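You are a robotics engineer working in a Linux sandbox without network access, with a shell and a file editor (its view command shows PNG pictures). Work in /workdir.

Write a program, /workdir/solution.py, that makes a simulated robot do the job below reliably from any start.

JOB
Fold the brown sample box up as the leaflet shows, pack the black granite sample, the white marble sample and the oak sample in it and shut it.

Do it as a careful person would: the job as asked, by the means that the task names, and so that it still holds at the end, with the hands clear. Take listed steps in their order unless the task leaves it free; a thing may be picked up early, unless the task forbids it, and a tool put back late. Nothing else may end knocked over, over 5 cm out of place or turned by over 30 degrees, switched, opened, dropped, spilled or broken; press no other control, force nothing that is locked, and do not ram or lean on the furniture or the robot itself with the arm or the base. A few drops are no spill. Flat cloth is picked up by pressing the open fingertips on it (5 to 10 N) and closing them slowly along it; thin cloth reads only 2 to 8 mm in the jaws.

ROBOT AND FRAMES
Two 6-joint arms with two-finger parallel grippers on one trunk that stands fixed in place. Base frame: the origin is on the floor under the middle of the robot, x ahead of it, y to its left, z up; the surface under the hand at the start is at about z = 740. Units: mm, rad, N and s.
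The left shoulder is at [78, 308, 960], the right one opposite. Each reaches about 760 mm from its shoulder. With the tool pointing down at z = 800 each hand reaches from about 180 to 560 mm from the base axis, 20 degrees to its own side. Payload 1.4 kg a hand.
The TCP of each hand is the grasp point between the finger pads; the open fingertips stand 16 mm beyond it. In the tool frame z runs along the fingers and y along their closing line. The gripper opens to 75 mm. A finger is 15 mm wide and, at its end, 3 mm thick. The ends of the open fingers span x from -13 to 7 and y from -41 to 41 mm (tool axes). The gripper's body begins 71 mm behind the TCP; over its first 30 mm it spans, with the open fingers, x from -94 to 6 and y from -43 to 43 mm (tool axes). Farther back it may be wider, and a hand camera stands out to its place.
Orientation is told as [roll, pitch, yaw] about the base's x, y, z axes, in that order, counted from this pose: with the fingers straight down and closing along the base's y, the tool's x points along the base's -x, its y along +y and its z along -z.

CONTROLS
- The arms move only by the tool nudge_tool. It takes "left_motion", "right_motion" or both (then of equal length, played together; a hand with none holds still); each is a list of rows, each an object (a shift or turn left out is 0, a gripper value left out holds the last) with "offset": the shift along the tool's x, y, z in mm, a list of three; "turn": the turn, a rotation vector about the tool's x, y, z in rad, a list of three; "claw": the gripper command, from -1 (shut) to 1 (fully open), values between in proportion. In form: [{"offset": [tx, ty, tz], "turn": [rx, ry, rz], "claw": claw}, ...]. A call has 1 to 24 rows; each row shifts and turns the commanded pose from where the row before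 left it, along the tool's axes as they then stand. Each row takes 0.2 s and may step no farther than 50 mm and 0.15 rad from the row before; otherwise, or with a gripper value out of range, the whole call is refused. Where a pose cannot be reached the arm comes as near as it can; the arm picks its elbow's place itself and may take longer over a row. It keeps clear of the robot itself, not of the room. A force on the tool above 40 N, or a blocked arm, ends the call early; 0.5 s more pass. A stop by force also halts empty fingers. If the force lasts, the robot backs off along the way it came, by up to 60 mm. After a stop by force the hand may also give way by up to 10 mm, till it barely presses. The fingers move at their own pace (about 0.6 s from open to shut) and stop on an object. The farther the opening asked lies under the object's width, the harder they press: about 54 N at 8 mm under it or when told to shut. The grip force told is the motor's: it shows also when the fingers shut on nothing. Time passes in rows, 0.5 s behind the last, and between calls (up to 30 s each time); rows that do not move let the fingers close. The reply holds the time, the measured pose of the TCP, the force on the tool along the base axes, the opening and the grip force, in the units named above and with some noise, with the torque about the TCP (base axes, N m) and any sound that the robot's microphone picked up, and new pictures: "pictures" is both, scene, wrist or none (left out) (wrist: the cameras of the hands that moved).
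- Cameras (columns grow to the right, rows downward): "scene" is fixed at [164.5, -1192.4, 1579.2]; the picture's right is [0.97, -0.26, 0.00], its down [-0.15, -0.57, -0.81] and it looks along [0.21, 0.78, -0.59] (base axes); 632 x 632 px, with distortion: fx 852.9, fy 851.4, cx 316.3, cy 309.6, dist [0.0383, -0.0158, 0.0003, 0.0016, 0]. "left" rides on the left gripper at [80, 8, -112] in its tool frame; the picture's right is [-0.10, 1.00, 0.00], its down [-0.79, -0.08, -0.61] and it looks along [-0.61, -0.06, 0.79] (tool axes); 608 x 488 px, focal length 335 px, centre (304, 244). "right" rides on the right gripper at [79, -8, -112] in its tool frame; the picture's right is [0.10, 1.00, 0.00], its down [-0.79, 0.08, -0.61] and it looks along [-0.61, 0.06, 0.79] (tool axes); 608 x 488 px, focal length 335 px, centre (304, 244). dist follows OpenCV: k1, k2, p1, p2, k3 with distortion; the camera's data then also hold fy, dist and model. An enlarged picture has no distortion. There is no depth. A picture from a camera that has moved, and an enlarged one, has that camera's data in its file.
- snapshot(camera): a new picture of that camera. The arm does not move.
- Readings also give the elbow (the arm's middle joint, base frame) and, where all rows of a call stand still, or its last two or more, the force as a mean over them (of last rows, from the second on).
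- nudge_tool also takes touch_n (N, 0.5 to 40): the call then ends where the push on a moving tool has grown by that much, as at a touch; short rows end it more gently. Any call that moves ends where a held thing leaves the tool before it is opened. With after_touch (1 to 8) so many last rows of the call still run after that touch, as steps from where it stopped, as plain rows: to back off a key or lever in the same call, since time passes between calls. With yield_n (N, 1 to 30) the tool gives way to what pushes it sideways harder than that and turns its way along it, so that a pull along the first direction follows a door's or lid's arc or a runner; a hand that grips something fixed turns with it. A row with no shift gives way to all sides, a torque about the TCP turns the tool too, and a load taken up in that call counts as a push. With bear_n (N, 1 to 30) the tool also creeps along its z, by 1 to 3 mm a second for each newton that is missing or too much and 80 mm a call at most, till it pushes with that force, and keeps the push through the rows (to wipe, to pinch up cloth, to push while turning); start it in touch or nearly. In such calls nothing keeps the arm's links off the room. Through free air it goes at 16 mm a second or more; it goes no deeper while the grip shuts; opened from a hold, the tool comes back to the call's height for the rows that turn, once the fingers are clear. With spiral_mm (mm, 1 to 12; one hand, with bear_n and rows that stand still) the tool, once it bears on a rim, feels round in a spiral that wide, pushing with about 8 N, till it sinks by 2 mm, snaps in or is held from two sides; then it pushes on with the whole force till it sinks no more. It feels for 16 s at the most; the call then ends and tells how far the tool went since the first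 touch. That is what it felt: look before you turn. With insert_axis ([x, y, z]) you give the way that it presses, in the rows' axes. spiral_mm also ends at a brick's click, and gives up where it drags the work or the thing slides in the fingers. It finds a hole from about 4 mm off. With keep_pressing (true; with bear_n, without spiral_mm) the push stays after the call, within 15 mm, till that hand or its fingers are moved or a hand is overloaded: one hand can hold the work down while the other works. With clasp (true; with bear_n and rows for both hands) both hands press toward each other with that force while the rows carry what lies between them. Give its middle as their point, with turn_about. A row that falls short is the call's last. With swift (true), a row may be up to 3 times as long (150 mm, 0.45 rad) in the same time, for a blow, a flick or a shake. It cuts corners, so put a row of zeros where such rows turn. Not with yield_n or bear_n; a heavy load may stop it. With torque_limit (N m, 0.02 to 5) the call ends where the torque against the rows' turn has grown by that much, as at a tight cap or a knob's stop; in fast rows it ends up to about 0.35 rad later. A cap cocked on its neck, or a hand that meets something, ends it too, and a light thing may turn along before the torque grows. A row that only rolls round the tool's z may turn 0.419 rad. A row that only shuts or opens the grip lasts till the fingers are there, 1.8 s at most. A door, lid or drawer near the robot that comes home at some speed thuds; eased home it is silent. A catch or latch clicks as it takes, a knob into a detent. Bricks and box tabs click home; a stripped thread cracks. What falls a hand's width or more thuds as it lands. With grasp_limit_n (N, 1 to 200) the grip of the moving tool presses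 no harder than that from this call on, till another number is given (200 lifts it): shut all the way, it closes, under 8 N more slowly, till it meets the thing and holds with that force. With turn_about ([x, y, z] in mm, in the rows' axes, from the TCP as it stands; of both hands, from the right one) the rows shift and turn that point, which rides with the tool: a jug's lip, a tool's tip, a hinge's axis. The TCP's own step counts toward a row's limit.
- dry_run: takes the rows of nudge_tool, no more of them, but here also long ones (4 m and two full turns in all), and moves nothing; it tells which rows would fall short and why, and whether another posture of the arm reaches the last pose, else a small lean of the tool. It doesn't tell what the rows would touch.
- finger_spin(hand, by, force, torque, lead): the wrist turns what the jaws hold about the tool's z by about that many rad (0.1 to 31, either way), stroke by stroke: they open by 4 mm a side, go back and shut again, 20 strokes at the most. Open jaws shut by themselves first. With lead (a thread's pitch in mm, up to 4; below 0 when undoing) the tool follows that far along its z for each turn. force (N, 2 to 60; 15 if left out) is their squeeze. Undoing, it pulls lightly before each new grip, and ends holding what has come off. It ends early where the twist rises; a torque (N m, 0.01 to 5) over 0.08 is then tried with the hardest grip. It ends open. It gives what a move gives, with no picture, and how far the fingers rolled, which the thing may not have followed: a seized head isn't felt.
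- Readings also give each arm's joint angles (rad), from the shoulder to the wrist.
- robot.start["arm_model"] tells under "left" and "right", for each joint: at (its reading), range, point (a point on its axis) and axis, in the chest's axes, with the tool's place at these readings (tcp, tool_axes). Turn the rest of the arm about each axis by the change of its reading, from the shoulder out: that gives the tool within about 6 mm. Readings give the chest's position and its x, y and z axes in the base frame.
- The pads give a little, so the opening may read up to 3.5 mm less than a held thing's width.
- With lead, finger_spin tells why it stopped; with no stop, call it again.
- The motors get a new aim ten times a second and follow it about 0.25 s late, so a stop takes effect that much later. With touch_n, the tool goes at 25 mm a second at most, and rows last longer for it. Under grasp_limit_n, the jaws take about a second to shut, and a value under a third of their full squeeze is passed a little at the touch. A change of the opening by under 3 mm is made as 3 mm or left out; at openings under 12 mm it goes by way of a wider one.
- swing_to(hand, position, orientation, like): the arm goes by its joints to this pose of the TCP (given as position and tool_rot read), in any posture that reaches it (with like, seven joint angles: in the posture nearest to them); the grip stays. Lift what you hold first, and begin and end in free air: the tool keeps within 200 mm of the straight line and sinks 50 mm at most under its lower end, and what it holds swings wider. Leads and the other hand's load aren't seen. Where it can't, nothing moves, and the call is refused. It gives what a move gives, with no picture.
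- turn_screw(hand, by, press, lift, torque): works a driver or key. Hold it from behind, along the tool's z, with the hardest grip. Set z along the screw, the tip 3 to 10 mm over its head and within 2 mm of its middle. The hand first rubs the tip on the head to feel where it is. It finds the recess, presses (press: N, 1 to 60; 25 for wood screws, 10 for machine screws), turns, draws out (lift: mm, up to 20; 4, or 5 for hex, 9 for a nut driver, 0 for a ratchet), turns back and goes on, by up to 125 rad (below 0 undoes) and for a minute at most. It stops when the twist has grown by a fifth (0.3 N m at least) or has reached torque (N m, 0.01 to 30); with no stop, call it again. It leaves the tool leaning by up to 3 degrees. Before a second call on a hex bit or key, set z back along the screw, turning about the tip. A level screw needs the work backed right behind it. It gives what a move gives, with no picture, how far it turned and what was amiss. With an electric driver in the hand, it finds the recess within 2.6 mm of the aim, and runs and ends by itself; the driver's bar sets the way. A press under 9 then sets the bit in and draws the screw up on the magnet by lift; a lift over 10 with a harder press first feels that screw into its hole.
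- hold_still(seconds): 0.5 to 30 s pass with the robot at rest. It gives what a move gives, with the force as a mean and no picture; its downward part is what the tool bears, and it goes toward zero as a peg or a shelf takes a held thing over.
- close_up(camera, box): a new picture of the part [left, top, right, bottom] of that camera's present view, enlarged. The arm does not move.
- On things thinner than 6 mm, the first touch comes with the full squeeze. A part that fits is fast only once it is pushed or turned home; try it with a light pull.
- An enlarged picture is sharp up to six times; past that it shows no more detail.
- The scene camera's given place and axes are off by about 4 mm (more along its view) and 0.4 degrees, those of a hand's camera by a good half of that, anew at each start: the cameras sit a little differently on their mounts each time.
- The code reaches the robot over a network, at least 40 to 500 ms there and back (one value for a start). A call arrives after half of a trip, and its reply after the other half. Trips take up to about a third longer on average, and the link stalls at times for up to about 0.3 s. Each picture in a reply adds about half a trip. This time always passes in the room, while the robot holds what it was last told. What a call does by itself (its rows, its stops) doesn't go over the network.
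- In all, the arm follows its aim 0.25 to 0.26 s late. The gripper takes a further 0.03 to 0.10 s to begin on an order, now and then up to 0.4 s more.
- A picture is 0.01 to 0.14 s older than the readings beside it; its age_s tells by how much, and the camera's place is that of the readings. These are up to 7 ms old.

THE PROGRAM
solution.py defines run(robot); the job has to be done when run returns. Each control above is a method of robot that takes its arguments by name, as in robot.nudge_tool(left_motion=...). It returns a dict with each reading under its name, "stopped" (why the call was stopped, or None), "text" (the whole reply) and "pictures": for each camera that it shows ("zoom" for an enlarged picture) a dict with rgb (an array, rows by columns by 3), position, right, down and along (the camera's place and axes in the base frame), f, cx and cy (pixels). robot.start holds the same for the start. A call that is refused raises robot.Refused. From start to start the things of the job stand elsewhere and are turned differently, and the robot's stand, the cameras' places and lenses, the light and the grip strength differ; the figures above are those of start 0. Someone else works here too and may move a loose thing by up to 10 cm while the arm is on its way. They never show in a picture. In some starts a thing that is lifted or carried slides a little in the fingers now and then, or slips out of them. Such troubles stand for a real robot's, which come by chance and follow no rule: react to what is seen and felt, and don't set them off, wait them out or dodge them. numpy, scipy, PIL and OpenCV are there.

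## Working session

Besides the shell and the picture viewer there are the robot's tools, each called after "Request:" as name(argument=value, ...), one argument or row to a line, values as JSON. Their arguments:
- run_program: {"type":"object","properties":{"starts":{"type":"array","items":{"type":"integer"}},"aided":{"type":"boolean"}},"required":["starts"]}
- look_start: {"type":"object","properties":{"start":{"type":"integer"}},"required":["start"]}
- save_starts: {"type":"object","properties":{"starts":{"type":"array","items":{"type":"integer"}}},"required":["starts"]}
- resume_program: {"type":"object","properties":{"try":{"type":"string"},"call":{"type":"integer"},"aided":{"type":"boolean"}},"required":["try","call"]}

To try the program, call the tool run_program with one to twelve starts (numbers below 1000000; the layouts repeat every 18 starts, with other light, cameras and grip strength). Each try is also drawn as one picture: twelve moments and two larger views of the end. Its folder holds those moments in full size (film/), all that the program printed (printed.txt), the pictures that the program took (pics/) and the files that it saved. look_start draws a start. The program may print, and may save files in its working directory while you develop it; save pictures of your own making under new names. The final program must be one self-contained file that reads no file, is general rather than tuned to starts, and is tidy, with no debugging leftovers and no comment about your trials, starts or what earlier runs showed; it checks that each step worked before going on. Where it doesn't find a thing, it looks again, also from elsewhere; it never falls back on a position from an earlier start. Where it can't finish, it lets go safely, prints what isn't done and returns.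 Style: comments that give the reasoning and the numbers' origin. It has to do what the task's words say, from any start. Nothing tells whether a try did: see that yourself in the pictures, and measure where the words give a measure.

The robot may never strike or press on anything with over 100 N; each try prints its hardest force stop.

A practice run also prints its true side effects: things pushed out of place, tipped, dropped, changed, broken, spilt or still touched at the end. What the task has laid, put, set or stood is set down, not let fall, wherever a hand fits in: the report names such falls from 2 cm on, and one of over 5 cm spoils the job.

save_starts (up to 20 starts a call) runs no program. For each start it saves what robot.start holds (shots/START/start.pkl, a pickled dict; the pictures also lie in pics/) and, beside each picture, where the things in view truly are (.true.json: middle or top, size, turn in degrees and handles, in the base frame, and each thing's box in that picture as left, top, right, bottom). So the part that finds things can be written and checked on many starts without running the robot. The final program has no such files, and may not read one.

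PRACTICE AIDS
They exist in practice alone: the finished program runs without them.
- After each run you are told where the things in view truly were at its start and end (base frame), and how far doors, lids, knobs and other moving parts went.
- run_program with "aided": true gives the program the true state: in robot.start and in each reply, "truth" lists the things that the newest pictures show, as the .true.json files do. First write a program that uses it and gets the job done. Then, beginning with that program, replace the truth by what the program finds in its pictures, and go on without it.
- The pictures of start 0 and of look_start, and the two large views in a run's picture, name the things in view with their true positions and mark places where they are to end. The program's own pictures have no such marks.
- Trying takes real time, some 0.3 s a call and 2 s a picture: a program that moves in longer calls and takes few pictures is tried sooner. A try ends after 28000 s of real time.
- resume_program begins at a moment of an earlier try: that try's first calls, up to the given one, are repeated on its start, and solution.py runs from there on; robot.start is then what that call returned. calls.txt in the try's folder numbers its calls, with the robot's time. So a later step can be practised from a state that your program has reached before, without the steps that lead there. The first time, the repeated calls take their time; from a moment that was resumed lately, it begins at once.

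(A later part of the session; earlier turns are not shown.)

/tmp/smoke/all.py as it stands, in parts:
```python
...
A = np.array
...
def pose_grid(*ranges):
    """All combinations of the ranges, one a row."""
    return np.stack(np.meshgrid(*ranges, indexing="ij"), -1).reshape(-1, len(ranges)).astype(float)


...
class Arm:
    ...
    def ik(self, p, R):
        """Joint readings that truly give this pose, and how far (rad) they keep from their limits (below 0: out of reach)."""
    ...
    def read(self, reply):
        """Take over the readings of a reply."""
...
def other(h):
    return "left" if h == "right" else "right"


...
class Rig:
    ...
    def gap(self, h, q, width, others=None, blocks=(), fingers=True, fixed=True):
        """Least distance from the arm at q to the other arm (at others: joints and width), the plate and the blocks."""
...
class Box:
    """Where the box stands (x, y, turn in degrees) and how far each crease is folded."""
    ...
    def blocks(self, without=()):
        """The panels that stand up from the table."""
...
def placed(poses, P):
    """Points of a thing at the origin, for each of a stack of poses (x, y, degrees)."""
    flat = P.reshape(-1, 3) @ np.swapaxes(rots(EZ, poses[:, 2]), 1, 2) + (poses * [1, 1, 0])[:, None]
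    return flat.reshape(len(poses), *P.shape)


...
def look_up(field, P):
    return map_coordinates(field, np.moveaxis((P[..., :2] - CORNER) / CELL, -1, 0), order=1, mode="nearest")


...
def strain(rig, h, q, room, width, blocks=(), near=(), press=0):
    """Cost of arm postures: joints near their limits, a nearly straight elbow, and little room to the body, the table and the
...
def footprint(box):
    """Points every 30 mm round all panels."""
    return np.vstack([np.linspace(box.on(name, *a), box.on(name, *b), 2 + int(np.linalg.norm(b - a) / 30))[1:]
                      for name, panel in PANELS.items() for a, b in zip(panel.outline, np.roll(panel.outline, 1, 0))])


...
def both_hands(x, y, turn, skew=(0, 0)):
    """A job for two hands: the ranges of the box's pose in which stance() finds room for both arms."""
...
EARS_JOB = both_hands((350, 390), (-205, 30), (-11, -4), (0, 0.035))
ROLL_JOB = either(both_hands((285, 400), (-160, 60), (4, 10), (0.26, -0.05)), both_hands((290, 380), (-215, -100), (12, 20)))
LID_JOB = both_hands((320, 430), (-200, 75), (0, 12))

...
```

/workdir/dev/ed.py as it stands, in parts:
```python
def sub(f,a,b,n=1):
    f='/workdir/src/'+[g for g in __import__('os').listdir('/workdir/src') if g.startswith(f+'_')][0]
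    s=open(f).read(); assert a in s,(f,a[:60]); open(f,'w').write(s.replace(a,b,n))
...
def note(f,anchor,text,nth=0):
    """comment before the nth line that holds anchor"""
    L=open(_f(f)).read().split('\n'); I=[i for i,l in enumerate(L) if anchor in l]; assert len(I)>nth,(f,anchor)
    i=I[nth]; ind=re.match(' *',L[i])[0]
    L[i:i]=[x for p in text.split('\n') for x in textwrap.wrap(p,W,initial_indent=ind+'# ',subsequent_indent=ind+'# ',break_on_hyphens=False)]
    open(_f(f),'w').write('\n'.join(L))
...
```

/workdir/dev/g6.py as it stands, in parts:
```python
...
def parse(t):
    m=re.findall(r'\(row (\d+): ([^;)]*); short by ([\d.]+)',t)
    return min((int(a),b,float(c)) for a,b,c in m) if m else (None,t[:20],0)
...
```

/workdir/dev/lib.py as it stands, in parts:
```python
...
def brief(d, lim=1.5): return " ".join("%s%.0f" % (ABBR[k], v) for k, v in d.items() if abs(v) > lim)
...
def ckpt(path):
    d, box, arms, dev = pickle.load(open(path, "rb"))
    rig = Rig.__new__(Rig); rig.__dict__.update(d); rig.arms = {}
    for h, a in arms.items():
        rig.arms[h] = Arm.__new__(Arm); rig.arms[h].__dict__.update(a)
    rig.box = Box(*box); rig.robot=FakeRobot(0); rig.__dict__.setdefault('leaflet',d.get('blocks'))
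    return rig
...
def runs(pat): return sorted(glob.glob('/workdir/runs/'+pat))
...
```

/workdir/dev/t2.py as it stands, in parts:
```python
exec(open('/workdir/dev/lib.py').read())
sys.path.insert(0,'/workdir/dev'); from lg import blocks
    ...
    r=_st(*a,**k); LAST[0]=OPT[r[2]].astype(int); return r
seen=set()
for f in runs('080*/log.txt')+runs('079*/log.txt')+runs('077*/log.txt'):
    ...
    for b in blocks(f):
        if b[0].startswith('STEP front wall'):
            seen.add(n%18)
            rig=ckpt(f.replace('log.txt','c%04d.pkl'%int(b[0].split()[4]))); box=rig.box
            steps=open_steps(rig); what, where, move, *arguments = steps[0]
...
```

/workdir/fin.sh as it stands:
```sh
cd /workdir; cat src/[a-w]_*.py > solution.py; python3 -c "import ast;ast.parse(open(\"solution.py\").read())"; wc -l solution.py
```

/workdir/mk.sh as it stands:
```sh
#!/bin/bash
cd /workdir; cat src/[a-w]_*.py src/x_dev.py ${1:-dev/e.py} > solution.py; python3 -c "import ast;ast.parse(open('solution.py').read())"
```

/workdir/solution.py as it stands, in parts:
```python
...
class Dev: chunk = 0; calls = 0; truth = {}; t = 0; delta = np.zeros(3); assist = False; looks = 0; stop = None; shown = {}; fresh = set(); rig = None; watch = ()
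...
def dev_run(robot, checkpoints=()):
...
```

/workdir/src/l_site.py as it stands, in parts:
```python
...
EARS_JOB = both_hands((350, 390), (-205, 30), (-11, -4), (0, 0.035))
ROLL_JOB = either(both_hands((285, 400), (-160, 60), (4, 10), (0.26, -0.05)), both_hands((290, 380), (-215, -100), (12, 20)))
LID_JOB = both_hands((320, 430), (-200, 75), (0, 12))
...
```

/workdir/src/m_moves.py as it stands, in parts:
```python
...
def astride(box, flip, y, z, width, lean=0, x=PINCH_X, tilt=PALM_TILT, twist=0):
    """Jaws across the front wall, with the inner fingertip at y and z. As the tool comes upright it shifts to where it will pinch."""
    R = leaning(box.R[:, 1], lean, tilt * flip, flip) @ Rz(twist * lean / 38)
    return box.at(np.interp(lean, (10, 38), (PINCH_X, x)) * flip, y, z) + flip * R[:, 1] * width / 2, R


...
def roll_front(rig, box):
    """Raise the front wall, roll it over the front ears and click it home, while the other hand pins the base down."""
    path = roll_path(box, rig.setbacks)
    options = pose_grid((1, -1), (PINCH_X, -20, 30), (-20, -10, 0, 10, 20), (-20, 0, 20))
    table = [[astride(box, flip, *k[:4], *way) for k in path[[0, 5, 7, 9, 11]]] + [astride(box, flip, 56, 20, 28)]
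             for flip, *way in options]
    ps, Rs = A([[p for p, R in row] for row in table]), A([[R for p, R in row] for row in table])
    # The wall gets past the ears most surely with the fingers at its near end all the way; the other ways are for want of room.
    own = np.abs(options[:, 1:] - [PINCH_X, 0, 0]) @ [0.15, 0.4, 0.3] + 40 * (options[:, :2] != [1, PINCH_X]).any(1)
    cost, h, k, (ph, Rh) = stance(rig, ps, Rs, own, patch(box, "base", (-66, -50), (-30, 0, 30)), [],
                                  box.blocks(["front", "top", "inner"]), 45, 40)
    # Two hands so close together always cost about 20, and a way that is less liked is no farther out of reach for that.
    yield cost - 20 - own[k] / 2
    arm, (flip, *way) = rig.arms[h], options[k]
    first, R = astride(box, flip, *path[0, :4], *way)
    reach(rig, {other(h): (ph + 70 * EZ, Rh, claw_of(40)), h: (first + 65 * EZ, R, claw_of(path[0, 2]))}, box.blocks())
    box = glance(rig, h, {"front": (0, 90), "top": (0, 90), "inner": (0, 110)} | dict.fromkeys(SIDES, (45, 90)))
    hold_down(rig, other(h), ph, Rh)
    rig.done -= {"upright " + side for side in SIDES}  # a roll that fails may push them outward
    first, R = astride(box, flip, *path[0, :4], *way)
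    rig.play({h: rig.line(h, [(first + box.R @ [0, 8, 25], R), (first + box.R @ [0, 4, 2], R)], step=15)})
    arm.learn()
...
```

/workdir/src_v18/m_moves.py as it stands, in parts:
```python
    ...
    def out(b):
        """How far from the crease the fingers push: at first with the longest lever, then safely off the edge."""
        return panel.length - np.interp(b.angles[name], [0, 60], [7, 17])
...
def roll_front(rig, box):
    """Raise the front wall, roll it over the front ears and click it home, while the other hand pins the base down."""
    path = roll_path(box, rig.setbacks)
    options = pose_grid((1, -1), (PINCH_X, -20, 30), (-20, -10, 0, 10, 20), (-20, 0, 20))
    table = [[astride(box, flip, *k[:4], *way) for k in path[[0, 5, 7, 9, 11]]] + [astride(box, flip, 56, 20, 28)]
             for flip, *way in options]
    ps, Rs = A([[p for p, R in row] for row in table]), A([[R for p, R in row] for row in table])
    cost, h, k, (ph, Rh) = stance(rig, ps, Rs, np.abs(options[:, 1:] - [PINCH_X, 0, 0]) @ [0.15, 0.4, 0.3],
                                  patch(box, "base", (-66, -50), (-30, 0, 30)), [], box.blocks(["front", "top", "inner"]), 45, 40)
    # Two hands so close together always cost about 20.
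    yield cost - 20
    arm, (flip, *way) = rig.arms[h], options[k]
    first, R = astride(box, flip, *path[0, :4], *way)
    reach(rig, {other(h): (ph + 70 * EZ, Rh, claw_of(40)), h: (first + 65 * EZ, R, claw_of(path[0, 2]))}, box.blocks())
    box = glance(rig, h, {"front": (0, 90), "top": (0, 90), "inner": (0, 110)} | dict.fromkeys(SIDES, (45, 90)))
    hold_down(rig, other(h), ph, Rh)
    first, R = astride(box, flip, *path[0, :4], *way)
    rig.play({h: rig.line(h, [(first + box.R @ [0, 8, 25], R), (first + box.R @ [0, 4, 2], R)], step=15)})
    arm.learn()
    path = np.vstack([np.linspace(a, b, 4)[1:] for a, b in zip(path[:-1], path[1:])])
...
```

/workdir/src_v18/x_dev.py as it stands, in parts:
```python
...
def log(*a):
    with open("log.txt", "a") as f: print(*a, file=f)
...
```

```bash
cd /workdir; grep -n -E "FAKE|FAILED|sample|fallen" runs/080_start112/log.txt | tail -32 | cut -c1-200; grep -n -E "FAKE|FAILED|sample|fallen" runs/080_start119/log.txt | tail -32 | cut -c1-200
```

```text
33:  sample black [465.5 301.8  79.5] ([463.0, 298.0, 762.0], 71.0)
34:  sample white [546.8 268.   63.5] ([541.0, 266.0, 762.0], 64.0)
35:  sample oak [622.5 240.   70.5] ([620.0, 235.0, 762.0], 70.0)
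468:STEP black sample call 549 t1004 
472:  sample black [465.5 299.   70.5] ([463.0, 298.0, 762.0], 71.0)
482:  sample black [399.2  28.4   0. ] ([394.0, 27.0, 753.0], 1.0)
484:STEP white sample call 565 t1032 
487:  sample white [546.8 268.   63.5] ([541.0, 267.0, 762.0], 64.0)
494:  FAKE DROP 88.62355981246395
497:  FAILED Failed('it has slipped out of the jaws') ['do_step', 'pack', 'set_down', 'holding']
503:STEP white sample call 591 t1068 setbacks 1
508:  fallen white None ([401.0, 103.0, 765.0], 90) cpu2.5
514:  fallen white (array([50.2, 89. , 34.3]), array([403.2,  95. , 774.3]), array([ 7.7, 54.8])) ([401.0, 103.0, 765.0], 90) cpu2.5
530:  fallen white None ([401.0, 103.0, 765.0], 90) cpu4.2
536:  FAILED Failed("the fingers don't get down beside the white sample") ['do_step', 'pack']
542:STEP white sample call 644 t1147 setbacks 2
547:  fallen white (array([49.6, 95.5, 27.2]), array([403.1, 100.6, 767.2]), array([ 6.1, 81.6])) ([401.0, 103.0, 765.0], 90) cpu2.3
551:  fallen white None ([401.0, 103.0, 765.0], 90) cpu4.1
557:  FAILED Failed("the fingers don't get down beside the white sample") ['do_step', 'pack']
566:STEP white sample call 683 t1215 setbacks 3
573:  fallen white (array([51.2, 96.7, 27.5]), array([403.8, 101.6, 767.5]), array([ 8.1, 81.8])) ([401.0, 103.0, 765.0], 90) cpu2.7
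578:  fallen white (array([49.4, 97. , 26.8]), array([402. , 101.8, 766.8]), array([ 2.2, 87.8])) ([401.0, 103.0, 765.0], 90) cpu3.9
585:  FAILED Failed("the fingers don't get down beside the white sample") ['do_step', 'pack']
594:STEP white sample call 727 t1296 setbacks 4
599:  fallen white (array([ 53.5, 105.8,  26.1]), array([407.1, 109.3, 766.1]), array([ 0.6, 71.9])) ([401.0, 103.0, 765.0], 90) cpu2.5
602:  fallen white None ([401.0, 103.0, 765.0], 90) cpu4.1
615:  sample white [328.1   8.7   3.5] ([320.0, 14.0, 753.0], 0.0)
617:STEP oak sample call 758 t1356 
620:  sample oak [622.5 240.   70.5] ([620.0, 235.0, 762.0], 70.0)
630:  sample oak [361.9 -43.3   3.5] ([352.0, -42.0, 753.0], 0.0)
35:  sample oak [432.8 206.2 130.5] ([431.0, 201.0, 762.0], 128.0)
347:  FAILED Failed('the move was cut short') ['do_step', 'stroke', 'play']
470:STEP black sample call 538 t1075 
473:  sample black [567.2 307.2 127. ] ([568.0, 302.0, 762.0], 129.0)
483:  sample black [354.8 -10.5   7. ] ([346.0, -10.0, 753.0], 7.0)
485:STEP white sample call 553 t1102 
488:  sample white [500.  256.8 123.5] ([500.0, 251.0, 762.0], 122.0)
495:  FAKE DROP 49.52535259068998
498:  FAILED Failed('it has slipped out of the jaws') ['do_step', 'pack', 'set_down', 'holding']
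501:STEP white sample call 570 t1127 setbacks 1
506:  fallen white (array([-58.4,  39.6,  13.4]), array([246.6,  -9.4, 753.4]), array([0.2, 0.3])) ([247.0, -6.0, 753.0], 180) cpu2.6
522:  fallen white (array([-58.1,  38.9,  13.2]), array([247. , -10. , 753.2]), array([0.6, 0.1])) ([247.0, -6.0, 753.0], 180) cpu4.1
528:  FAILED Failed("the fingers don't get down beside the white sample") ['do_step', 'pack']
534:STEP white sample call 612 t1187 setbacks 2
540:  fallen white (array([-57.5,  35.1,  10.4]), array([245.4,  -8.7, 750.4]), array([1.6, 0. ])) ([246.0, -4.0, 753.0], 180) cpu2.7
544:  fallen white (array([-56.8,  36. ,  13.3]), array([246. ,  -7.7, 753.3]), array([0.1, 0. ])) ([246.0, -4.0, 753.0], 180) cpu4.3
550:  FAILED Failed("the fingers don't get down beside the white sample") ['do_step', 'pack']
556:STEP white sample call 643 t1251 setbacks 3
575:  fallen white (array([-58.7,  35.2,  13.6]), array([244.3,  -8.3, 753.6]), array([0.9, 0.9])) ([246.0, -4.0, 753.0], 180) cpu2.5
579:  fallen white (array([-59. ,  35.1,  12.7]), array([244.1,  -8.4, 752.7]), array([0. , 1.4])) ([246.0, -4.0, 753.0], 180) cpu4.0
591:  sample white [275.6 -14.5   3.5] ([268.0, -15.0, 753.0], 5.0)
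593:STEP oak sample call 688 t1324 
596:  sample oak [432.8 206.2 130.5] ([431.0, 201.0, 762.0], 128.0)
603:  FAILED Failed('it has slipped out of the jaws') ['do_step', 'pack', 'set_down', 'holding']
607:STEP oak sample call 703 t1344 setbacks 1
613:  fallen oak (array([149.6, 222.6,  17.7]), array([429. , 200.4, 757.7]), array([0.4, 0.8])) ([432.0, 198.0, 762.0], 0) cpu2.6
616:  fallen oak (array([150.2, 221.4,  17. ]), array([429.7, 199.3, 757. ]), array([0.6, 0.1])) ([432.0, 198.0, 762.0], 0) cpu4.1
626:  FAILED Failed('it has slipped out of the jaws') ['do_step', 'pack', 'set_down', 'holding']
630:STEP oak sample call 736 t1401 setbacks 2
635:  fallen oak (array([160.3, 210.7,  16.1]), array([441.4, 190.6, 756.1]), array([0.2, 0.2])) ([446.0, 188.0, 762.0], 0) cpu2.3
639:  fallen oak (array([160.8, 212.2,  15.5]), array([441.8, 192.1, 755.5]), array([0.3, 1.5])) ([446.0, 188.0, 762.0], 0) cpu3.8
652:  sample oak [320.4 -75.2   7. ] ([309.0, -76.0, 753.0], 5.0)
```

```bash
cd /workdir; cat > dev/t4.py <<'EOF'
exec(open('/workdir/dev/t2.py').read().split('seen=set()')[0])
for f in runs('080_start116/log.txt')+runs('077_start80/log.txt'):
    for b in blocks(f):
        if b[0].startswith('STEP front wall'):
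            rig=ckpt(f.replace('log.txt','c%04d.pkl'%int(b[0].split()[4]))); box=rig.box
            edge = footprint(Box([0, 0, 0], box.angles)); out=[]
            for p in pose_grid(range(260,361,15),range(-260,-169,15),range(-3,22,4)):
                cl=look_up(rig.clear, placed(p[None], edge)).min()
                if cl>-8:
                    c=next(roll_front(rig,Box(p,box.angles))); out.append((c+2*max(0,15-cl),c,cl,ROLL_JOB(rig,p[None])[0],*p,*LAST[0]))
            print(f, box.pose); print(A(sorted(out)[:12])); break
    print([l for l in open(f) if l.startswith('STEP front wall') or 'FAILED' in l])
EOF
python3 dev/t4.py
```

```text
/workdir/runs/080_start116/log.txt [ 352.7 -194.1  -14. ]
[[ 103.4  103.4   24.5   85.5  275.  -245.     9.    -1.   -60.    10.     0. ]
 [ 104.8  104.8   20.2   69.5  275.  -230.     9.    -1.   -60.    10.     0. ]
 [ 106.3  106.3   19.1   53.5  275.  -215.     9.    -1.   -60.    10.     0. ]
 [ 106.5  106.5   52.6  112.5  260.  -245.     5.    -1.   -60.     0.     0. ]
 [ 106.9  106.9   36.9  110.6  290.  -260.     1.    -1.   -60.    10.     0. ]
 [ 107.4  107.4   52.3   96.5  260.  -230.     5.    -1.   -60.     0.     0. ]
 [ 108.3  108.3   55.   128.6  260.  -260.     5.    -1.   -60.     0.     0. ]
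 [ 108.8  108.8   37.3   81.5  275.  -230.     5.    -1.   -60.    20.     0. ]
 [ 109.   109.    51.9  122.6  275.  -260.     1.    -1.   -60.    10.     0. ]
 [ 109.   109.    51.9  106.5  275.  -245.     1.    -1.   -60.    10.     0. ]
 [ 109.3  109.3   36.9   94.5  290.  -245.     1.    -1.   -60.     0.   -20. ]
 [ 110.2  110.2   35.2   65.5  275.  -215.     5.    -1.   -60.    20.     0. ]]
["  FAILED Failed('the move was cut short') ['do_step', 'stroke', 'play']\n", 'STEP front wall call 363 t655 \n', 'STEP front wall call 375 t680 \n', '  FAILED Failed("the tabs don\'t click") [\'do_step\', \'roll_front\']\n', 'STEP front wall call 469 t866 setbacks 1\n', 'STEP front wall call 485 t906 setbacks 1\n', "  FAILED Failed('it has slipped out of the jaws') ['do_step', 'pack', 'set_down', 'holding']\n"]
/workdir/runs/077_start80/log.txt [ 356.1 -181.5  -14.6]
[[  37.4   37.4   36.9   94.5  290.  -245.     1.    -1.   -60.    10.   -20. ]
 [  37.8   37.8   24.2   82.5  290.  -245.     5.    -1.   -60.    20.     0. ]
 [  39.7   39.7   20.2   53.5  275.  -215.     9.    -1.   -60.   -10.   -20. ]
 [  39.9   39.9   37.9  110.6  290.  -260.     1.    -1.   -60.    10.   -20. ]
 [  41.2   41.2   22.6   66.5  290.  -230.     5.    -1.   -60.    20.     0. ]
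 [  41.5   41.5   24.5   85.5  275.  -245.     9.    -1.   -60.    10.     0. ]
 [  41.5   41.5   51.9  106.5  275.  -245.     1.    -1.   -60.    10.   -20. ]
 [  41.7   41.7   22.1   69.5  275.  -230.     9.    -1.   -60.    10.     0. ]
 [  42.3   42.3   52.9  122.6  275.  -260.     1.    -1.   -60.    10.   -20. ]
 [  42.3   42.3   36.9   78.5  290.  -230.     1.    -1.   -60.    10.   -20. ]
 [  42.6   42.6   51.9   90.5  275.  -230.     1.    -1.   -60.    10.   -20. ]
 [  42.8   42.8   21.3   50.5  290.  -215.     5.    -1.   -60.    20.   -20. ]]
['STEP front wall call 350 t593 \n', 'STEP front wall call 362 t612 \n']
```

```bash
cd /workdir; python3 - <<'EOF'
exec(open('dev/ed.py').read())
sub('l','both_hands((290, 380), (-215, -100), (12, 20)))','\n                  both_hands((275, 375), (-235, -100), (12, 19), (0.08, 0)))')
sub('l','(0.26, -0.05)), \n','(0.26, -0.05)),\n')
EOF
cat > dev/t4.py <<'EOF'
exec(open('/workdir/dev/lib.py').read())
sys.path.insert(0,'/workdir/dev'); from lg import blocks
_st=stance
def stance(rig,path,tools,own,spots,blocks,near,width=0,hw=60):
    r=c,h,k,(ph,Rh)=_st(rig,path,tools,own,spots,blocks,near,width,hw)
    q,room=rig.arms[h].ik(path[k],tools[k]); m=rig.arms[other(h)]; qh,rh=m.ik(ph,Rh)
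    print(round(c),'own',own[k],'work',strain(rig,h,q,room,width,blocks,near),'hold',strain(rig,m.name,qh[None],A([rh]),hw,[*blocks,*near],press=16),(ph-rig.box.o)@rig.box.R,
      [round(float(rig.gap(m.name,qh,hw,(),[b]))) for b in near],'foot',look_up(rig.firm,ph[None]),look_up(rig.clear,ph[None]))
    return r
for f in runs('080_start116/log.txt')+runs('077_start80/log.txt')+runs('080_start125/log.txt'):
    for b in blocks(f):
        if b[0].startswith('STEP front wall'):
            rig=ckpt(f.replace('log.txt','c%04d.pkl'%int(b[0].split()[4]))); box=rig.box
            print(brief(box.angles)); next(roll_front(rig,Box([389,-83,15] if '125' in f else [275,-230,9],box.angles))); break
EOF
python3 dev/t4.py; python3 dev/t2.py | sort -n | grep -E "^(0|6|7|8|10|17) "
```

```text
top14 fs79 ffe96 fbe89 ns79 nfe92 nbe92
147 own 44.0 work [18.8  0.6  0.   0.   0.  81.9] hold [8.1] [ -40.9 -114.4    3. ] [17, 17, 11, 17, 17, 17] foot [170.3] [190.9]
top15 fs80 ffe93 fbe88 ns82 nfe90 nbe90
84 own 44.0 work [18.1  0.2  0.   0.   0.  12.3] hold [8.7] [ -39.8 -127.9    3. ] [17, 17, 11, 17, 17, 17] foot [170.3] [189.9]
top17 fs79 ffe89 fbe85 ns78 nfe94 nbe96
124 own 4.0 work [ 15.4   0.    0.    0.    0.  104.9] hold [0.] [  39.7 -160.     6.2] [77, 100, 30, 35, 100, 18] foot [101.1] [271.5]
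0 [ 388. -180.  -13.] c1164 [ -1 -60  10 -20] -> [ 378. -190.   15.] c55 [ -1 -20  20   0] job 33 cpu 5
6 [ 356. -208.  -13.] c964 [ -1 -60  10 -20] -> [ 366. -208.   12.] c44 [ -1 -20  20   0] job 33 cpu 2
7 [ 340. -215.  -15.] c748 [ -1 -60  20 -20] -> [ 310. -235.   10.] c36 [ -1 -60  10   0] job 31 cpu 4
8 [ 353. -194.  -14.] c1000 [ -1 -60   0 -20] -> [ 273. -214.    6.] c111 [ -1 -60  10   0] job 32 cpu 6
10 [ 364. -163.  -10.] c878 [ -1 -60  10 -20] -> [ 344. -223.   12.] c42 [ -1 -60  20   0] job 30 cpu 6
17 [389.  17.  -8.] c116 [  1 -60   0   0] -> [389. -83.  15.] c102 [  1 -60  10   0] job 11 cpu 6
```

```bash
cd /workdir; python3 - <<'EOF'
exec(open('dev/ed.py').read())
sub('m','+ [astride(box, flip, 56, 20, 28)]\n','+ [astride(box, flip, 56, 28, 28)]\n')
EOF
python3 dev/t4.py; python3 dev/t2.py | sort -n
```

```text
top14 fs79 ffe96 fbe89 ns79 nfe92 nbe92
84 own 44.0 work [18.8  0.6  0.   0.   0.  14.4] hold [8.1] [ -40.9 -114.4    3. ] [17, 17, 11, 17, 17, 17] foot [170.3] [190.9]
top15 fs80 ffe93 fbe88 ns82 nfe90 nbe90
76 own 50.0 work [0.  0.  0.  0.  4.9 1.8] hold [8.7] [ -39.8 -127.9    3. ] [17, 17, 11, 17, 17, 17] foot [170.3] [189.9]
top17 fs79 ffe89 fbe85 ns78 nfe94 nbe96
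37 own 4.0 work [15.4  0.   0.   0.   0.  17.4] hold [0.] [  39.7 -160.     6.2] [77, 100, 30, 35, 100, 18] foot [101.1] [271.5]
0 [ 388. -180.  -13.] c1151 [ -1 -60  10 -20] -> [ 378. -190.   15.] c42 [ -1 -60  20 -20] job 33 cpu 3
1 [ 358. -126.  -12.] c1230 [  1 -60   0   0] -> [348. -76.   8.] c15 [  1 -60  20   0] job 0 cpu 2
2 [ 342. -111.   -8.] c79 [  1 -60   0   0] -> [342. -81.   7.] c10 [  1 -60  20   0] job 0 cpu 2
3 [ 372. -126.   -9.] c1054 [ -1 -60  10 -20] -> [342. -76.   8.] c9 [  1 -60  20   0] job 0 cpu 2
4 [338. -58.  10.] c22 [  1 -60  20   0] cpu 0
5 [ 352. -163.   -8.] c982 [ -1 -60  10 -20] -> [ 312. -133.    2.] c12 [  1 -60  20  20] job 4 cpu 2
6 [ 356. -208.  -13.] c951 [ -1 -60  10 -20] -> [ 366. -208.   12.] c30 [ -1 -20  20 -20] job 33 cpu 2
7 [ 340. -215.  -15.] c734 [ -1 -60  20 -20] -> [ 300. -215.   12.] c19 [ -1 -60  10   0] job 29 cpu 2
8 [ 353. -194.  -14.] c907 [ -1 -60  10 -20] -> [ 273. -214.    6.] c47 [ -1 -60  10 -20] job 32 cpu 5
9 [ 364. -118.  -12.] c1058 [  1 -60   0   0] -> [ 304. -138.    3.] c18 [  1 -60  20  20] job 4 cpu 2
10 [ 364. -163.  -10.] c864 [ -1 -60  10 -20] -> [ 344. -223.   12.] c31 [ -1 -60  20   0] job 30 cpu 6
11 [ 356. -117.  -12.] c871 [  1 -60   0   0] -> [336. -87.   8.] c23 [  1 -60  20   0] job 0 cpu 2
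12 [ 352. -101.   -8.] c99 [  1 -60   0   0] -> [332. -81.   7.] c15 [  1 -60  20   0] job 0 cpu 3
13 [ 359. -125.   -9.] c964 [  1 -60   0   0] -> [ 329. -145.   11.] c27 [ -1 -60  20 -20] job 5 cpu 4
14 [396. -95.  -6.] c1061 [  1 -60  10   0] -> [396. -95.  22.] c10 [  1 -60  20   0] job 1 cpu 2
15 [ 358. -104.  -11.] c608 [  1 -60   0   0] -> [348. -74.   9.] c21 [  1 -60  20  20] job 0 cpu 3
16 [ 354. -118.   -9.] c765 [  1 -60   0   0] -> [344. -78.   8.] c10 [  1 -60  20   0] job 0 cpu 3
17 [389.  17.  -8.] c24 [  1 -60   0   0] -> [389. -13.  15.] c16 [  1 -60  10   0] job 0 cpu 2
```

```bash
cd /workdir; python3 - <<'EOF'
exec(open('dev/ed.py').read())
sub('m','+ [astride(box, flip, 56, 28, 28)]\n','+ [astride(box, flip, 56, 35, 28)]\n')
note('m','table = [[astride(box, flip, *k[:4], *way) for k in path[[0, 5','The last pose is checked 15 mm too high, as the palm is meant to come close to the side wall.')
EOF
python3 dev/t2.py | sort -n
```

```text
0 [ 388. -180.  -13.] c1149 [ -1 -60  10 -20] -> [ 378. -190.   15.] c22 [ -1 -60  20 -20] job 33 cpu 2
1 [ 358. -126.  -12.] c1254 [  1 -60   0   0] -> [348. -76.   8.] c3 [  1 -60  20   0] job 0 cpu 2
2 [ 342. -111.   -8.] c86 [  1 -60   0   0] -> [342. -81.   7.] c10 [  1 -60  20   0] job 0 cpu 3
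3 [ 372. -126.   -9.] c1053 [ -1 -60  10 -20] -> [342. -76.   8.] c6 [  1 -60  20   0] job 0 cpu 2
4 [338. -58.  10.] c22 [  1 -60  20   0] cpu 0
5 [ 352. -163.   -8.] c982 [ -1 -60  10 -20] -> [ 312. -133.    2.] c12 [  1 -60  20  20] job 4 cpu 2
6 [ 356. -208.  -13.] c947 [ -1 -60  10 -20] -> [ 366. -208.   12.] c26 [ -1 -20  20 -20] job 33 cpu 2
7 [ 340. -215.  -15.] c731 [ -1 -60  20 -20] -> [ 300. -215.   12.] c16 [ -1 -60  10   0] job 29 cpu 2
8 [ 353. -194.  -14.] c895 [ -1 -60  10 -20] -> [ 273. -214.    6.] c39 [ -1 -60  10 -20] job 32 cpu 4
9 [ 364. -118.  -12.] c1060 [  1 -60   0   0] -> [ 304. -138.    3.] c18 [  1 -60  20  20] job 4 cpu 2
10 [ 364. -163.  -10.] c865 [ -1 -60  10 -20] -> [ 344. -223.   12.] c32 [ -1 -60  20   0] job 30 cpu 6
11 [ 356. -117.  -12.] c898 [  1 -60   0   0] -> [336. -87.   8.] c15 [  1 -60  20  20] job 0 cpu 2
12 [ 352. -101.   -8.] c120 [  1 -60   0   0] -> [332. -81.   7.] c7 [  1 -60  20   0] job 0 cpu 3
13 [ 359. -125.   -9.] c961 [  1 -60   0   0] -> [ 329. -145.   11.] c23 [ -1 -60  20 -20] job 5 cpu 4
14 [396. -95.  -6.] c1086 [  1 -60  10   0] -> [396. -95.  22.] c9 [  1 -60  20   0] job 1 cpu 2
15 [ 358. -104.  -11.] c658 [  1 -60   0   0] -> [348. -74.   9.] c12 [  1 -60  20  20] job 0 cpu 3
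16 [ 354. -118.   -9.] c771 [  1 -60   0   0] -> [344. -78.   8.] c7 [  1 -60  20   0] job 0 cpu 3
17 [389.  17.  -8.] c18 [  1 -60   0   0] -> [389. -13.  15.] c4 [  1 -60  20   0] job 0 cpu 2
```

```bash
cd /workdir; python3 - <<'EOF'
exec(open('dev/ed.py').read())
sub('m','''    # Two hands so close together always cost about 20, and a way that is less liked is no farther out of reach for that.
    yield cost - 20 - own[k] / 2
''','''    # Two hands so close together always cost about 20.
    yield cost - 20
''')
sub('l','(4, 10), (0.26, -0.05)','(4, 9), (0.26, -0.04)')
sub('m','@ [0.15, 0.4, 0.3] + 40','@ [0.3, 0.4, 0.3] + 35')
EOF
python3 dev/t2.py | sort -n; python3 dev/rolls.py '080_start11[456]' 700 2>&1 | cut -c1-170 | head -120
```

```text
0 [ 388. -180.  -13.] c1169 [ -1 -60  10 -20] -> [ 378. -190.   15.] c44 [ -1 -60  20 -20] job 33 cpu 3
1 [ 358. -126.  -12.] c1254 [  1 -60   0   0] -> [348. -76.   8.] c7 [  1 -60  20   0] job 0 cpu 2
2 [ 342. -111.   -8.] c86 [  1 -60   0   0] -> [342. -81.   7.] c14 [  1 -60  20   0] job 0 cpu 3
3 [ 372. -126.   -9.] c1073 [ -1 -60  10 -20] -> [342. -76.   8.] c10 [  1 -60  20   0] job 0 cpu 2
4 [338. -58.  10.] c26 [  1 -60  20   0] cpu 0
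5 [ 352. -163.   -8.] c1002 [ -1 -60  10 -20] -> [ 312. -133.    2.] c19 [  1 -60  20  20] job 4 cpu 2
6 [ 356. -208.  -13.] c967 [ -1 -60  10 -20] -> [ 366. -208.   12.] c57 [ -1 -20  20 -20] job 33 cpu 3
7 [ 340. -215.  -15.] c753 [ -1 -60  20 -20] -> [ 300. -215.   12.] c33 [ -1 -60  10   0] job 29 cpu 3
8 [ 353. -194.  -14.] c915 [ -1 -60  10 -20] -> [ 273. -214.    6.] c59 [ -1 -60  10 -20] job 32 cpu 5
9 [ 364. -118.  -12.] c1060 [  1 -60   0   0] -> [ 304. -138.   -2.] c27 [  1 -60  10  20] job 4 cpu 2
10 [ 364. -163.  -10.] c885 [ -1 -60  10 -20] -> [ 374. -163.   12.] c74 [ -1 -60  20 -20] job 23 cpu 6
11 [ 356. -117.  -12.] c898 [  1 -60   0   0] -> [336. -97.   8.] c23 [  1 -60  20  20] job 1 cpu 2
12 [ 352. -101.   -8.] c120 [  1 -60   0   0] -> [332. -81.   7.] c11 [  1 -60  20   0] job 0 cpu 3
13 [ 359. -125.   -9.] c961 [  1 -60   0   0] -> [ 349. -145.   13.] c28 [  1 -60  20   0] job 5 cpu 4
14 [396. -95.  -6.] c1088 [  1 -60  10   0] -> [396. -95.  19.] c10 [  1 -60  20   0] job 3 cpu 2
15 [ 358. -104.  -11.] c658 [  1 -60   0   0] -> [348. -74.   9.] c19 [  1 -60  20  20] job 0 cpu 3
16 [ 354. -118.   -9.] c771 [  1 -60   0   0] -> [344. -78.   8.] c11 [  1 -60  20   0] job 0 cpu 3
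17 [389.  17.  -8.] c18 [  1 -60   0   0] -> [389. -13.  15.] c8 [  1 -60  20   0] job 0 cpu 2
114 357 top10 inner2 fs83 ns83 ffe79 nfe92 (57,63,52 w28 g2 F11)92/44/45e107,108 (56,95,32 w46 g2 F3)33/44/37 (57,110,16 w37 g2 F6)14/44/38 (57,115,15 w28 g1 F1)14/47/38 
114 402 top24 inner22 fs71 ns83 ffe66 nfe87 (42,64,50 w29 g2 F13)93/44/48e111,112 (54,63,48 w45 g0 F7)85/51/53 (54,63,48 w45 g1 F8)85/51/53 (54,64,47 w45 g1 F8)83/51/56 (
114 438 top33 inner53 fs83 ns82 ffe85 nfe89 (57,66,38 w29 g4 F7)91/35/84e93,93 (59,66,23 w41 g0 F2)88/47/90 (60,68,22 w26 g4 F1)89/50/98 (60,69,22 w26 g3 F1)89/50/98 (61,
115 338 top11 inner1 fs82 ns83 ffe77 nfe89 (62,67,42 w30 g6 F7)91/38/74e94,94 (63,65,35 w44 g0 F4)91/40/80e94,94 (63,67,31 w40 g1 F4)90/38/90 (63,70,27 w36 g0 F4)90/39/97
115 371 top22 inner59 fs80 ns81 ffe87 nfe89 (63,64,48 w30 g7 F9)91/19/82e96,97 (64,83,26 w45 g1 F2)5/36/108 (64,85,22 w29 g1 F5)15/39/120 urn down") [ n15 CLICK
115 395 top22 inner66 fs82 ns83 ffe86 nfe86 (63,66,39 w30 g5 F6)90/27/95 (62,73,20 w42 g0 F1)88/36/112 (64,68,11 w28 g1 F1)88/36/117 (64,67,13 w30 g2 F-5)88/35/115 as cut
115 446 top22 inner69 fs82 ns83 ffe87 nfe88 (40,66,37 w28 g8 F3)90/27/102 (42,66,34 w30 g2 F6)90/27/102 (50,65,20 w39 g0 F2)89/33/108 (51,67,19 w26 g4 F1)89/37/114 (52,67
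116 375 top1 inner12 fs82 ns82 ffe87 nfe89 (65,64,48 w30 g4 F8)92/36/59e101,102 (66,64,44 w44 g0 F4)92/40/65e95,95 (65,66,38 w44 g0 F4)92/38/78e94,94 (65,66,35 w41 g0 F5)
116 485 top43 inner67 fs82 ns82 ffe87 nfe86 (65,66,38 w29 g5 F8)90/34/90 (61,74,20 w41 g1 F-0)88/56/95 (63,69,19 w27 g2 F4)88/57/95 (62,68,22 w31 g1 F3)88/57/89 (62,67,21
```

```bash
cd /workdir; for r in '077*' '079*' '080*'; do python3 dev/rolls.py "$r" 900 2>&1 | python3 -c "
import sys,re
for l in sys.stdin:
    m=re.findall(r'\((-?\d+),(-?\d+),(-?\d+) w\d+ g\d+ F-?\d+\)(\d+/\d+/\d+)?',l)
    print(' '.join(l.split()[:8]),'x',m[0][0] if m else '', ' '.join('z%s:%s'%(a[2],a[3]) for a in m[:4]), l.rstrip()[-24:])
"; done
```

```text
72 338 top14 inner0 fs83 ns83 ffe79 nfe88 x 67 z44:91/76/32 z27:89/97/36 z14:89/97/59 z16:89/97/54 0 F-3)90/90/89 n45 CLICK
73 340 top12 inner0 fs82 ns83 ffe78 nfe90 x -59 z43:90/35/82 z39:90/36/82 z37:90/34/88 z35:90/34/93 0 F-3)90/88/91 n28 CLICK
76 333 top12 inner2 fs82 ns82 ffe87 nfe90 x -60 z51:92/56/36 z51:92/59/36 z43:92/61/51 z21:87/77/59 K as cut short n34 CLICK
77 400 top12 inner0 fs83 ns83 ffe78 nfe91 x 61 z41:91/41/69 z30:87/46/85 z24:87/46/94 z24:89/43/100 83 t click") [ n82 CLICK
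77 493 top44 inner69 fs81 ns83 ffe86 nfe87 x 62 z38:91/36/89 z17:88/59/98 z13:88/59/96 z21:88/57/90 0 F-1)90/90/90 n55 CLICK
79 363 top12 inner0 fs85 ns81 ffe67 nfe88 x 64 z44:91/33/72 z37:88/40/79 z29:88/43/92 z22:88/43/99 0 F-3)90/88/91 n68 CLICK
80 362 top14 inner-1 fs82 ns82 ffe77 nfe89 x 68 z45:91/34/72 z39:87/42/77 z23:88/42/102 z20:88/40/108 g0 F1)90/89/91 n65 CLICK
81 340 top14 inner0 fs82 ns81 ffe79 nfe90 x -29 z50:92/41/50 z41:88/49/62 z33:91/46/78 z22:88/47/91 g0 F0)90/90/89 n27 CLICK
82 338 top12 inner0 fs83 ns81 ffe80 nfe92 x 68 z55:92/54/29 z51:91/53/45 z24:87/56/83 z20:88/54/98 0 F-1)90/90/90 n30 CLICK
86 415 top12 inner0 fs84 ns80 ffe82 nfe92 x -63 z52:92/66/20 z41:92/83/22 z30:90/98/27 z17:90/98/46 0 F-1)90/88/90 n39 CLICK
87 309 top12 inner0 fs82 ns82 ffe78 nfe90 x 65 z44:91/37/75 z41:91/41/75 z40:91/39/81 z38:91/36/88 g0 F1)90/85/94 n72 CLICK
88 382 top7 inner-1 fs82 ns80 ffe85 nfe92 x -63 z42:89/44/75 z44:91/38/75 z46:91/32/78 z45:91/30/80 0 F-2)89/90/90 n32 CLICK
96 410 top14 inner1 fs82 ns82 ffe73 nfe92 x 53 z52:92/40/51 z22:20/37/39 z17:15/43/41 z19:15/41/41 1 urn down") [ n18 CLICK
96 438 top24 inner25 fs72 ns82 ffe69 nfe86 x 48 z52:93/41/49 z41:91/45/68 z32:91/44/82 z26:88/44/91 g0 F1)90/83/96 n49 CLICK
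100 361 top14 inner0 fs80 ns82 ffe76 nfe88 x 68 z54:92/62/21 z52:91/69/24 z33:91/98/28 z21:91/97/46 g0 F0)90/89/90 n51 CLICK
101 333 top12 inner-1 fs83 ns80 ffe80 nfe89 x -31 z51:92/56/35 z54:88/61/32 z54:86/63/33 z53:86/64/33 3/67/31 ts on an ear n21
101 392 top38 inner15 fs83 ns80 ffe87 nfe89 x -58 z42:91/70/45 z50:87/62/37 z50:84/62/40 z49:84/62/40 4/62/40 ts on an ear n20
101 436 top39 inner21 fs83 ns80 ffe87 nfe89 x -44 z28:88/92/49 z22:88/89/50 z22:89/94/52 z22:89/94/52 0 F-3)90/92/89 n45 CLICK
102 344 top12 inner-1 fs80 ns84 ffe80 nfe92 x -64 z50:92/58/34 z48:92/58/42 z34:92/73/53 z17:88/90/62 g0 F0)90/91/90 n35 CLICK
103 344 top14 inner0 fs84 ns81 ffe77 nfe87 x -33 z50:92/44/49 z54:82/51/46 z54:82/51/46 z49:82/52/54 4/47/57 ts on an ear n21
103 376 top27 inner31 fs84 ns81 ffe88 nfe87 x -29 z35:90/44/82 z34:88/44/80 z28:88/45/88 z22:88/45/96 0 F-2)90/90/90 n27 CLICK
104 376 top12 inner0 fs82 ns82 ffe82 nfe91 x -63 z52:92/60/30 z47:92/62/40 z30:90/82/47 z13:88/89/66 0 F-0)90/91/89 n46 CLICK
107 436 top11 inner0 fs82 ns81 ffe89 nfe92 x -60 z52:92/65/21 z48:92/74/24 z33:92/98/24 z21:92/98/41 0 F-2)90/90/91 n33 CLICK
90 324 top14 inner0 fs82 ns80 ffe79 nfe85 x 50 z54:93/58/25 z50:89/68/27 z50:87/70/27 z49:85/73/27 4/75/27 ts on an ear n21
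90 369 top43 inner12 fs82 ns80 ffe86 nfe85 x -41 z31:89/92/44 z22:89/95/42 z22:89/97/50 z22:89/97/50 g0 F1)90/91/89 n47 CLICK
92 314 top16 inner0 fs84 ns82 ffe80 nfe92 x -28 z47:92/43/53 z47:86/52/49 z47:86/52/49 z47:84/53/51 4/52/53 ts on an ear n21
92 346 top27 inner28 fs83 ns81 ffe89 nfe92 x -35 z36:91/41/82 z31:91/45/80 z24:89/46/89 z24:90/46/98 g0 F1)89/91/88 n27 CLICK
93 442 top10 inner2 fs83 ns82 ffe78 nfe90 x -30 z48:92/43/51 z37:91/50/65 z28:91/47/84 z19:88/48/97 0 F-3)90/90/90 n29 CLICK
94 439 top11 inner-1 fs82 ns80 ffe89 nfe92 x -61 z53:92/70/14 z48:92/82/15 z36:92/98/19 z17:89/98/47 g0 F2)89/89/90 n38 CLICK
95 332 top19 inner0 fs83 ns82 ffe81 nfe90 x -29 z50:92/60/27 z48:89/67/29 z48:87/70/29 z48:87/71/29 4/74/28 as cut short n22
95 364 top43 inner13 fs83 ns81 ffe87 nfe89 x -45 z24:87/97/47 z24:89/97/47 z24:89/97/44 z19:89/97/48 g0 F0)89/92/89 n38 CLICK
97 355 top12 inner0 fs83 ns84 ffe79 nfe87 x 64 z43:91/39/66 z37:91/45/68 z32:88/45/80 z24:88/45/92 0 F-3)90/85/94 n60 CLICK
108 343 top12 inner-1 fs83 ns80 ffe79 nfe90 x 66 z45:91/33/78 z40:89/37/80 z24:88/42/94 z21:88/42/106 09 t click") [ n82 CLICK
108 453 top47 inner65 fs83 ns82 ffe87 nfe86 x -56 z40:90/36/90 z18:88/60/90 z8:88/60/97 z24:88/60/86 g0 F1)90/90/91 n23 CLICK
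109 323 top12 inner-1 fs82 ns80 ffe82 nfe90 x -57 z54:92/58/26 z48:91/58/42 z28:91/82/46 z15:88/97/52 g0 F2)90/89/90 n40 CLICK
111 355 top-1 inner12 fs80 ns82 ffe88 nfe90 x -40 z52:93/34/57 z46:91/34/72 z41:91/30/84 z37:91/30/92 0 F-3)89/88/92 n29 CLICK
112 360 top17 inner0 fs84 ns83 ffe84 nfe91 x -62 z42:91/65/54 z34:91/77/49 z24:87/87/53 z22:89/94/54 0 F-3)89/89/90 n34 CLICK
114 357 top10 inner2 fs83 ns83 ffe79 nfe92 x 57 z52:92/44/45 z32:33/44/37 z16:14/44/38 z15:14/47/38 8 urn down") [ n19 CLICK
114 402 top24 inner22 fs71 ns83 ffe66 nfe87 x 42 z50:93/44/48 z48:85/51/53 z48:85/51/53 z47:83/51/56 8/63/97 as cut short n22
114 438 top33 inner53 fs83 ns82 ffe85 nfe89 x 57 z38:91/35/84 z23:88/47/90 z22:89/50/98 z22:89/50/98 9 as cut short n60 CLICK
115 338 top11 inner1 fs82 ns83 ffe77 nfe89 x 62 z42:91/38/74 z35:91/40/80 z31:90/38/90 z27:90/39/97 2 the wall") [ n22 CLICK
115 371 top22 inner59 fs80 ns81 ffe87 nfe89 x 63 z48:91/19/82 z26:5/36/108 z22:15/39/120 0 urn down") [ n15 CLICK
115 395 top22 inner66 fs82 ns83 ffe86 nfe86 x 63 z39:90/27/95 z20:88/36/112 z11:88/36/117 z13:88/35/115 5 as cut short n18 CLICK
115 446 top22 inner69 fs82 ns83 ffe87 nfe88 x 40 z37:90/27/102 z34:90/27/102 z20:89/33/108 z19:89/37/114 g0 F2)90/89/91 n72 CLICK
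116 375 top1 inner12 fs82 ns82 ffe87 nfe89 x 65 z48:92/36/59 z44:92/40/65 z38:92/38/78 z35:90/34/89 82 t click") [ n83 CLICK
116 485 top43 inner67 fs82 ns82 ffe87 nfe86 x 65 z38:90/34/90 z20:88/56/95 z19:88/57/95 z22:88/57/89 g0 F0)90/85/94 n29 CLICK
117 379 top13 inner0 fs82 ns82 ffe81 nfe93 x -35 z52:92/48/43 z42:91/58/50 z31:91/70/59 z17:88/88/63 g0 F1)90/88/91 n33 CLICK
119 318 top15 inner0 fs83 ns83 ffe80 nfe85 x -61 z44:91/38/76 z40:91/42/76 z35:91/40/87 z25:89/40/98 g0 F0)89/88/92 n29 CLICK
123 327 top14 inner-1 fs83 ns83 ffe78 nfe90 x -60 z43:91/39/78 z38:91/39/81 z32:89/39/90 z24:89/39/99 g0 F0)89/88/92 n27 CLICK
124 376 top14 inner-1 fs83 ns82 ffe80 nfe90 x -61 z40:89/40/84 z37:91/38/84 z35:89/37/90 z32:89/38/96 0 F-3)90/88/92 n26 CLICK
125 372 top15 inner0 fs82 ns80 ffe85 nfe92 x    nfe92 out of reach n905
125 386 top15 inner0 fs82 ns80 ffe85 nfe92 x -61 z50:92/60/32 z49:92/60/40 z31:91/82/45 z13:88/89/64 g0 F2)90/90/90 n31 CLICK
```

```bash
cd /workdir; cat > dev/e.py <<'EOF'


def run(robot):
    Dev.stop = lambda what: Dev.t > 2600
    dev_run(robot)
EOF
./mk.sh; cat dev/sm.sh; dev/sm.sh 3 8 2>&1 | tail -20; ./fin.sh; python3 -m pyflakes solution.py 2>&1 | head; awk 'length>140' solution.py; grep -n -i -E "pickle|open\(|Dev\b|print\(|trial|run [0-9]|start [0-9]|TODO|debug" solution.py
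```

```text
#!/bin/bash
# smoke several layouts, two at a time; show sites and dear choices
cd /workdir; export OMP_NUM_THREADS=1
echo $@ | tr ' ' '\n' | xargs -P2 -I{} python3 dev/smoke.py {} >/dev/null
for n in $@; do echo "== $n"; awk '/^STEP/{s=$2" "$3" "$4} /site|FAILED|Error|END/{print s":"$0} /stance|choose/{if($3>30)print s":"$0}' /tmp/smoke/$n/log.txt | sed 's/  */ /g; s/ call.*: / : /' | cut -c1-150; done
front wall : stance left 175
front wall : stance left 92
front wall : stance left 65
front wall : site [ 357. -181.8 -11.3] [ 307. -221.8 8.7] [99, 30] [0, 0, 0]
front wall : stance left 68
front wall : stance left 179
front wall : stance left 330
front wall : stance left 68
front wall : stance left 250
front wall : stance left 88
front wall : stance left 110
front wall : stance left 157
front wall : stance left 63
front wall : stance left 125
front wall : stance left 393
front wall : stance left 74
front wall : site [ 307.4 -222.3 8.6] [ 307.4 -222.3 8.6] [30, 30] [0, 0, 0]
back wall : stance right 34
back wall : site [ 306. -216.7 7.2] [326. -76.7 2.2] [540, 10] [10, 10, 10]
lid call 576:END real 75 sim 1122 cpu 74
2334 solution.py
python3.13: No module named pyflakes
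862:    beyond = [block([footprint(box)[:, 0].max() + 510, 0, TABLE], [500, 2000, 270])]
1383:def footprint(box):
1457:    edge = footprint(Box([0, 0, 0], box.angles))
2305:            print("%s: %s" % (what, trouble))
2322:            print("drawing back: %s" % trouble)
2330:        print("The box is folded, packed and shut.")
2333:        print("Gave up: %s. Not done: %s." % (trouble, ", ".join(undone)))
```

```bash
cd /workdir; sed -n 1,40p src/a_geo.py; python3 - <<'EOF'
import ast,re,collections
s=open('/workdir/solution.py').read(); t=ast.parse(s)
names=[]
for n in ast.walk(t):
    if isinstance(n,(ast.FunctionDef,ast.ClassDef)): names.append(n.name)
for n in t.body:
    if isinstance(n,ast.Assign):
        for x in ast.walk(n.targets[0]):
            if isinstance(x,ast.Name): names.append(x.id)
    if isinstance(n,(ast.Import,ast.ImportFrom)): names+= [(a.asname or a.name) for a in n.names]
used=collections.Counter([n.id for n in ast.walk(t) if isinstance(n,ast.Name) and isinstance(n.ctx,ast.Load)]+[n.attr for n in ast.walk(t) if isinstance(n,ast.Attribute)])
print([n for n in set(names) if not used[n]])
EOF
```

```text
"""Fold the sample box, pack the three samples and shut it.

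The leaflet's folds are: side walls up, four ears in, front wall up and rolled over the front ears till its tabs click,
back wall and lid up, the lid's wings and flap in, lid down. Three facts shape the program:

- The arms' readings are degrees off and the joints are soft. So the arms are first calibrated on the flat blank, whose
  outline is known, and every command has friction and the wanted push added to it.
- A crease keeps only about 0.6 of what it is bent beyond 12.5 degrees. So each one is folded far past square.
- The box is light and slides, and someone may move things. So a jointed model of it is fitted to the hand cameras'
  pictures before and after each move, and a step is repeated till it is seen to be done.

Lengths are in mm, forces in N, joint angles in rad and all other angles in degrees.
"""
import collections
import math
import re

import cv2
import numpy as np
from scipy.ndimage import map_coordinates
from scipy.optimize import least_squares
from scipy.spatial.transform import Rotation

A = np.array
DOWN = np.diag([-1.0, 1.0, -1.0])  # the tool's axes with the fingers straight down
HANDS = ("left", "right")
EX, EY, EZ = np.eye(3)


def rv(v):
    """Rotation matrix of a rotation vector."""
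    x, y, z = v
    a = math.sqrt(x * x + y * y + z * z)
    if a < 1e-12:
        return np.eye(3)
    K = A([[0, -z, y], [z, 0, -x], [-y, x, 0]]) / a
    return np.eye(3) + math.sin(a) * K + (1 - math.cos(a)) * K @ K


def logr(R):
['run']
```

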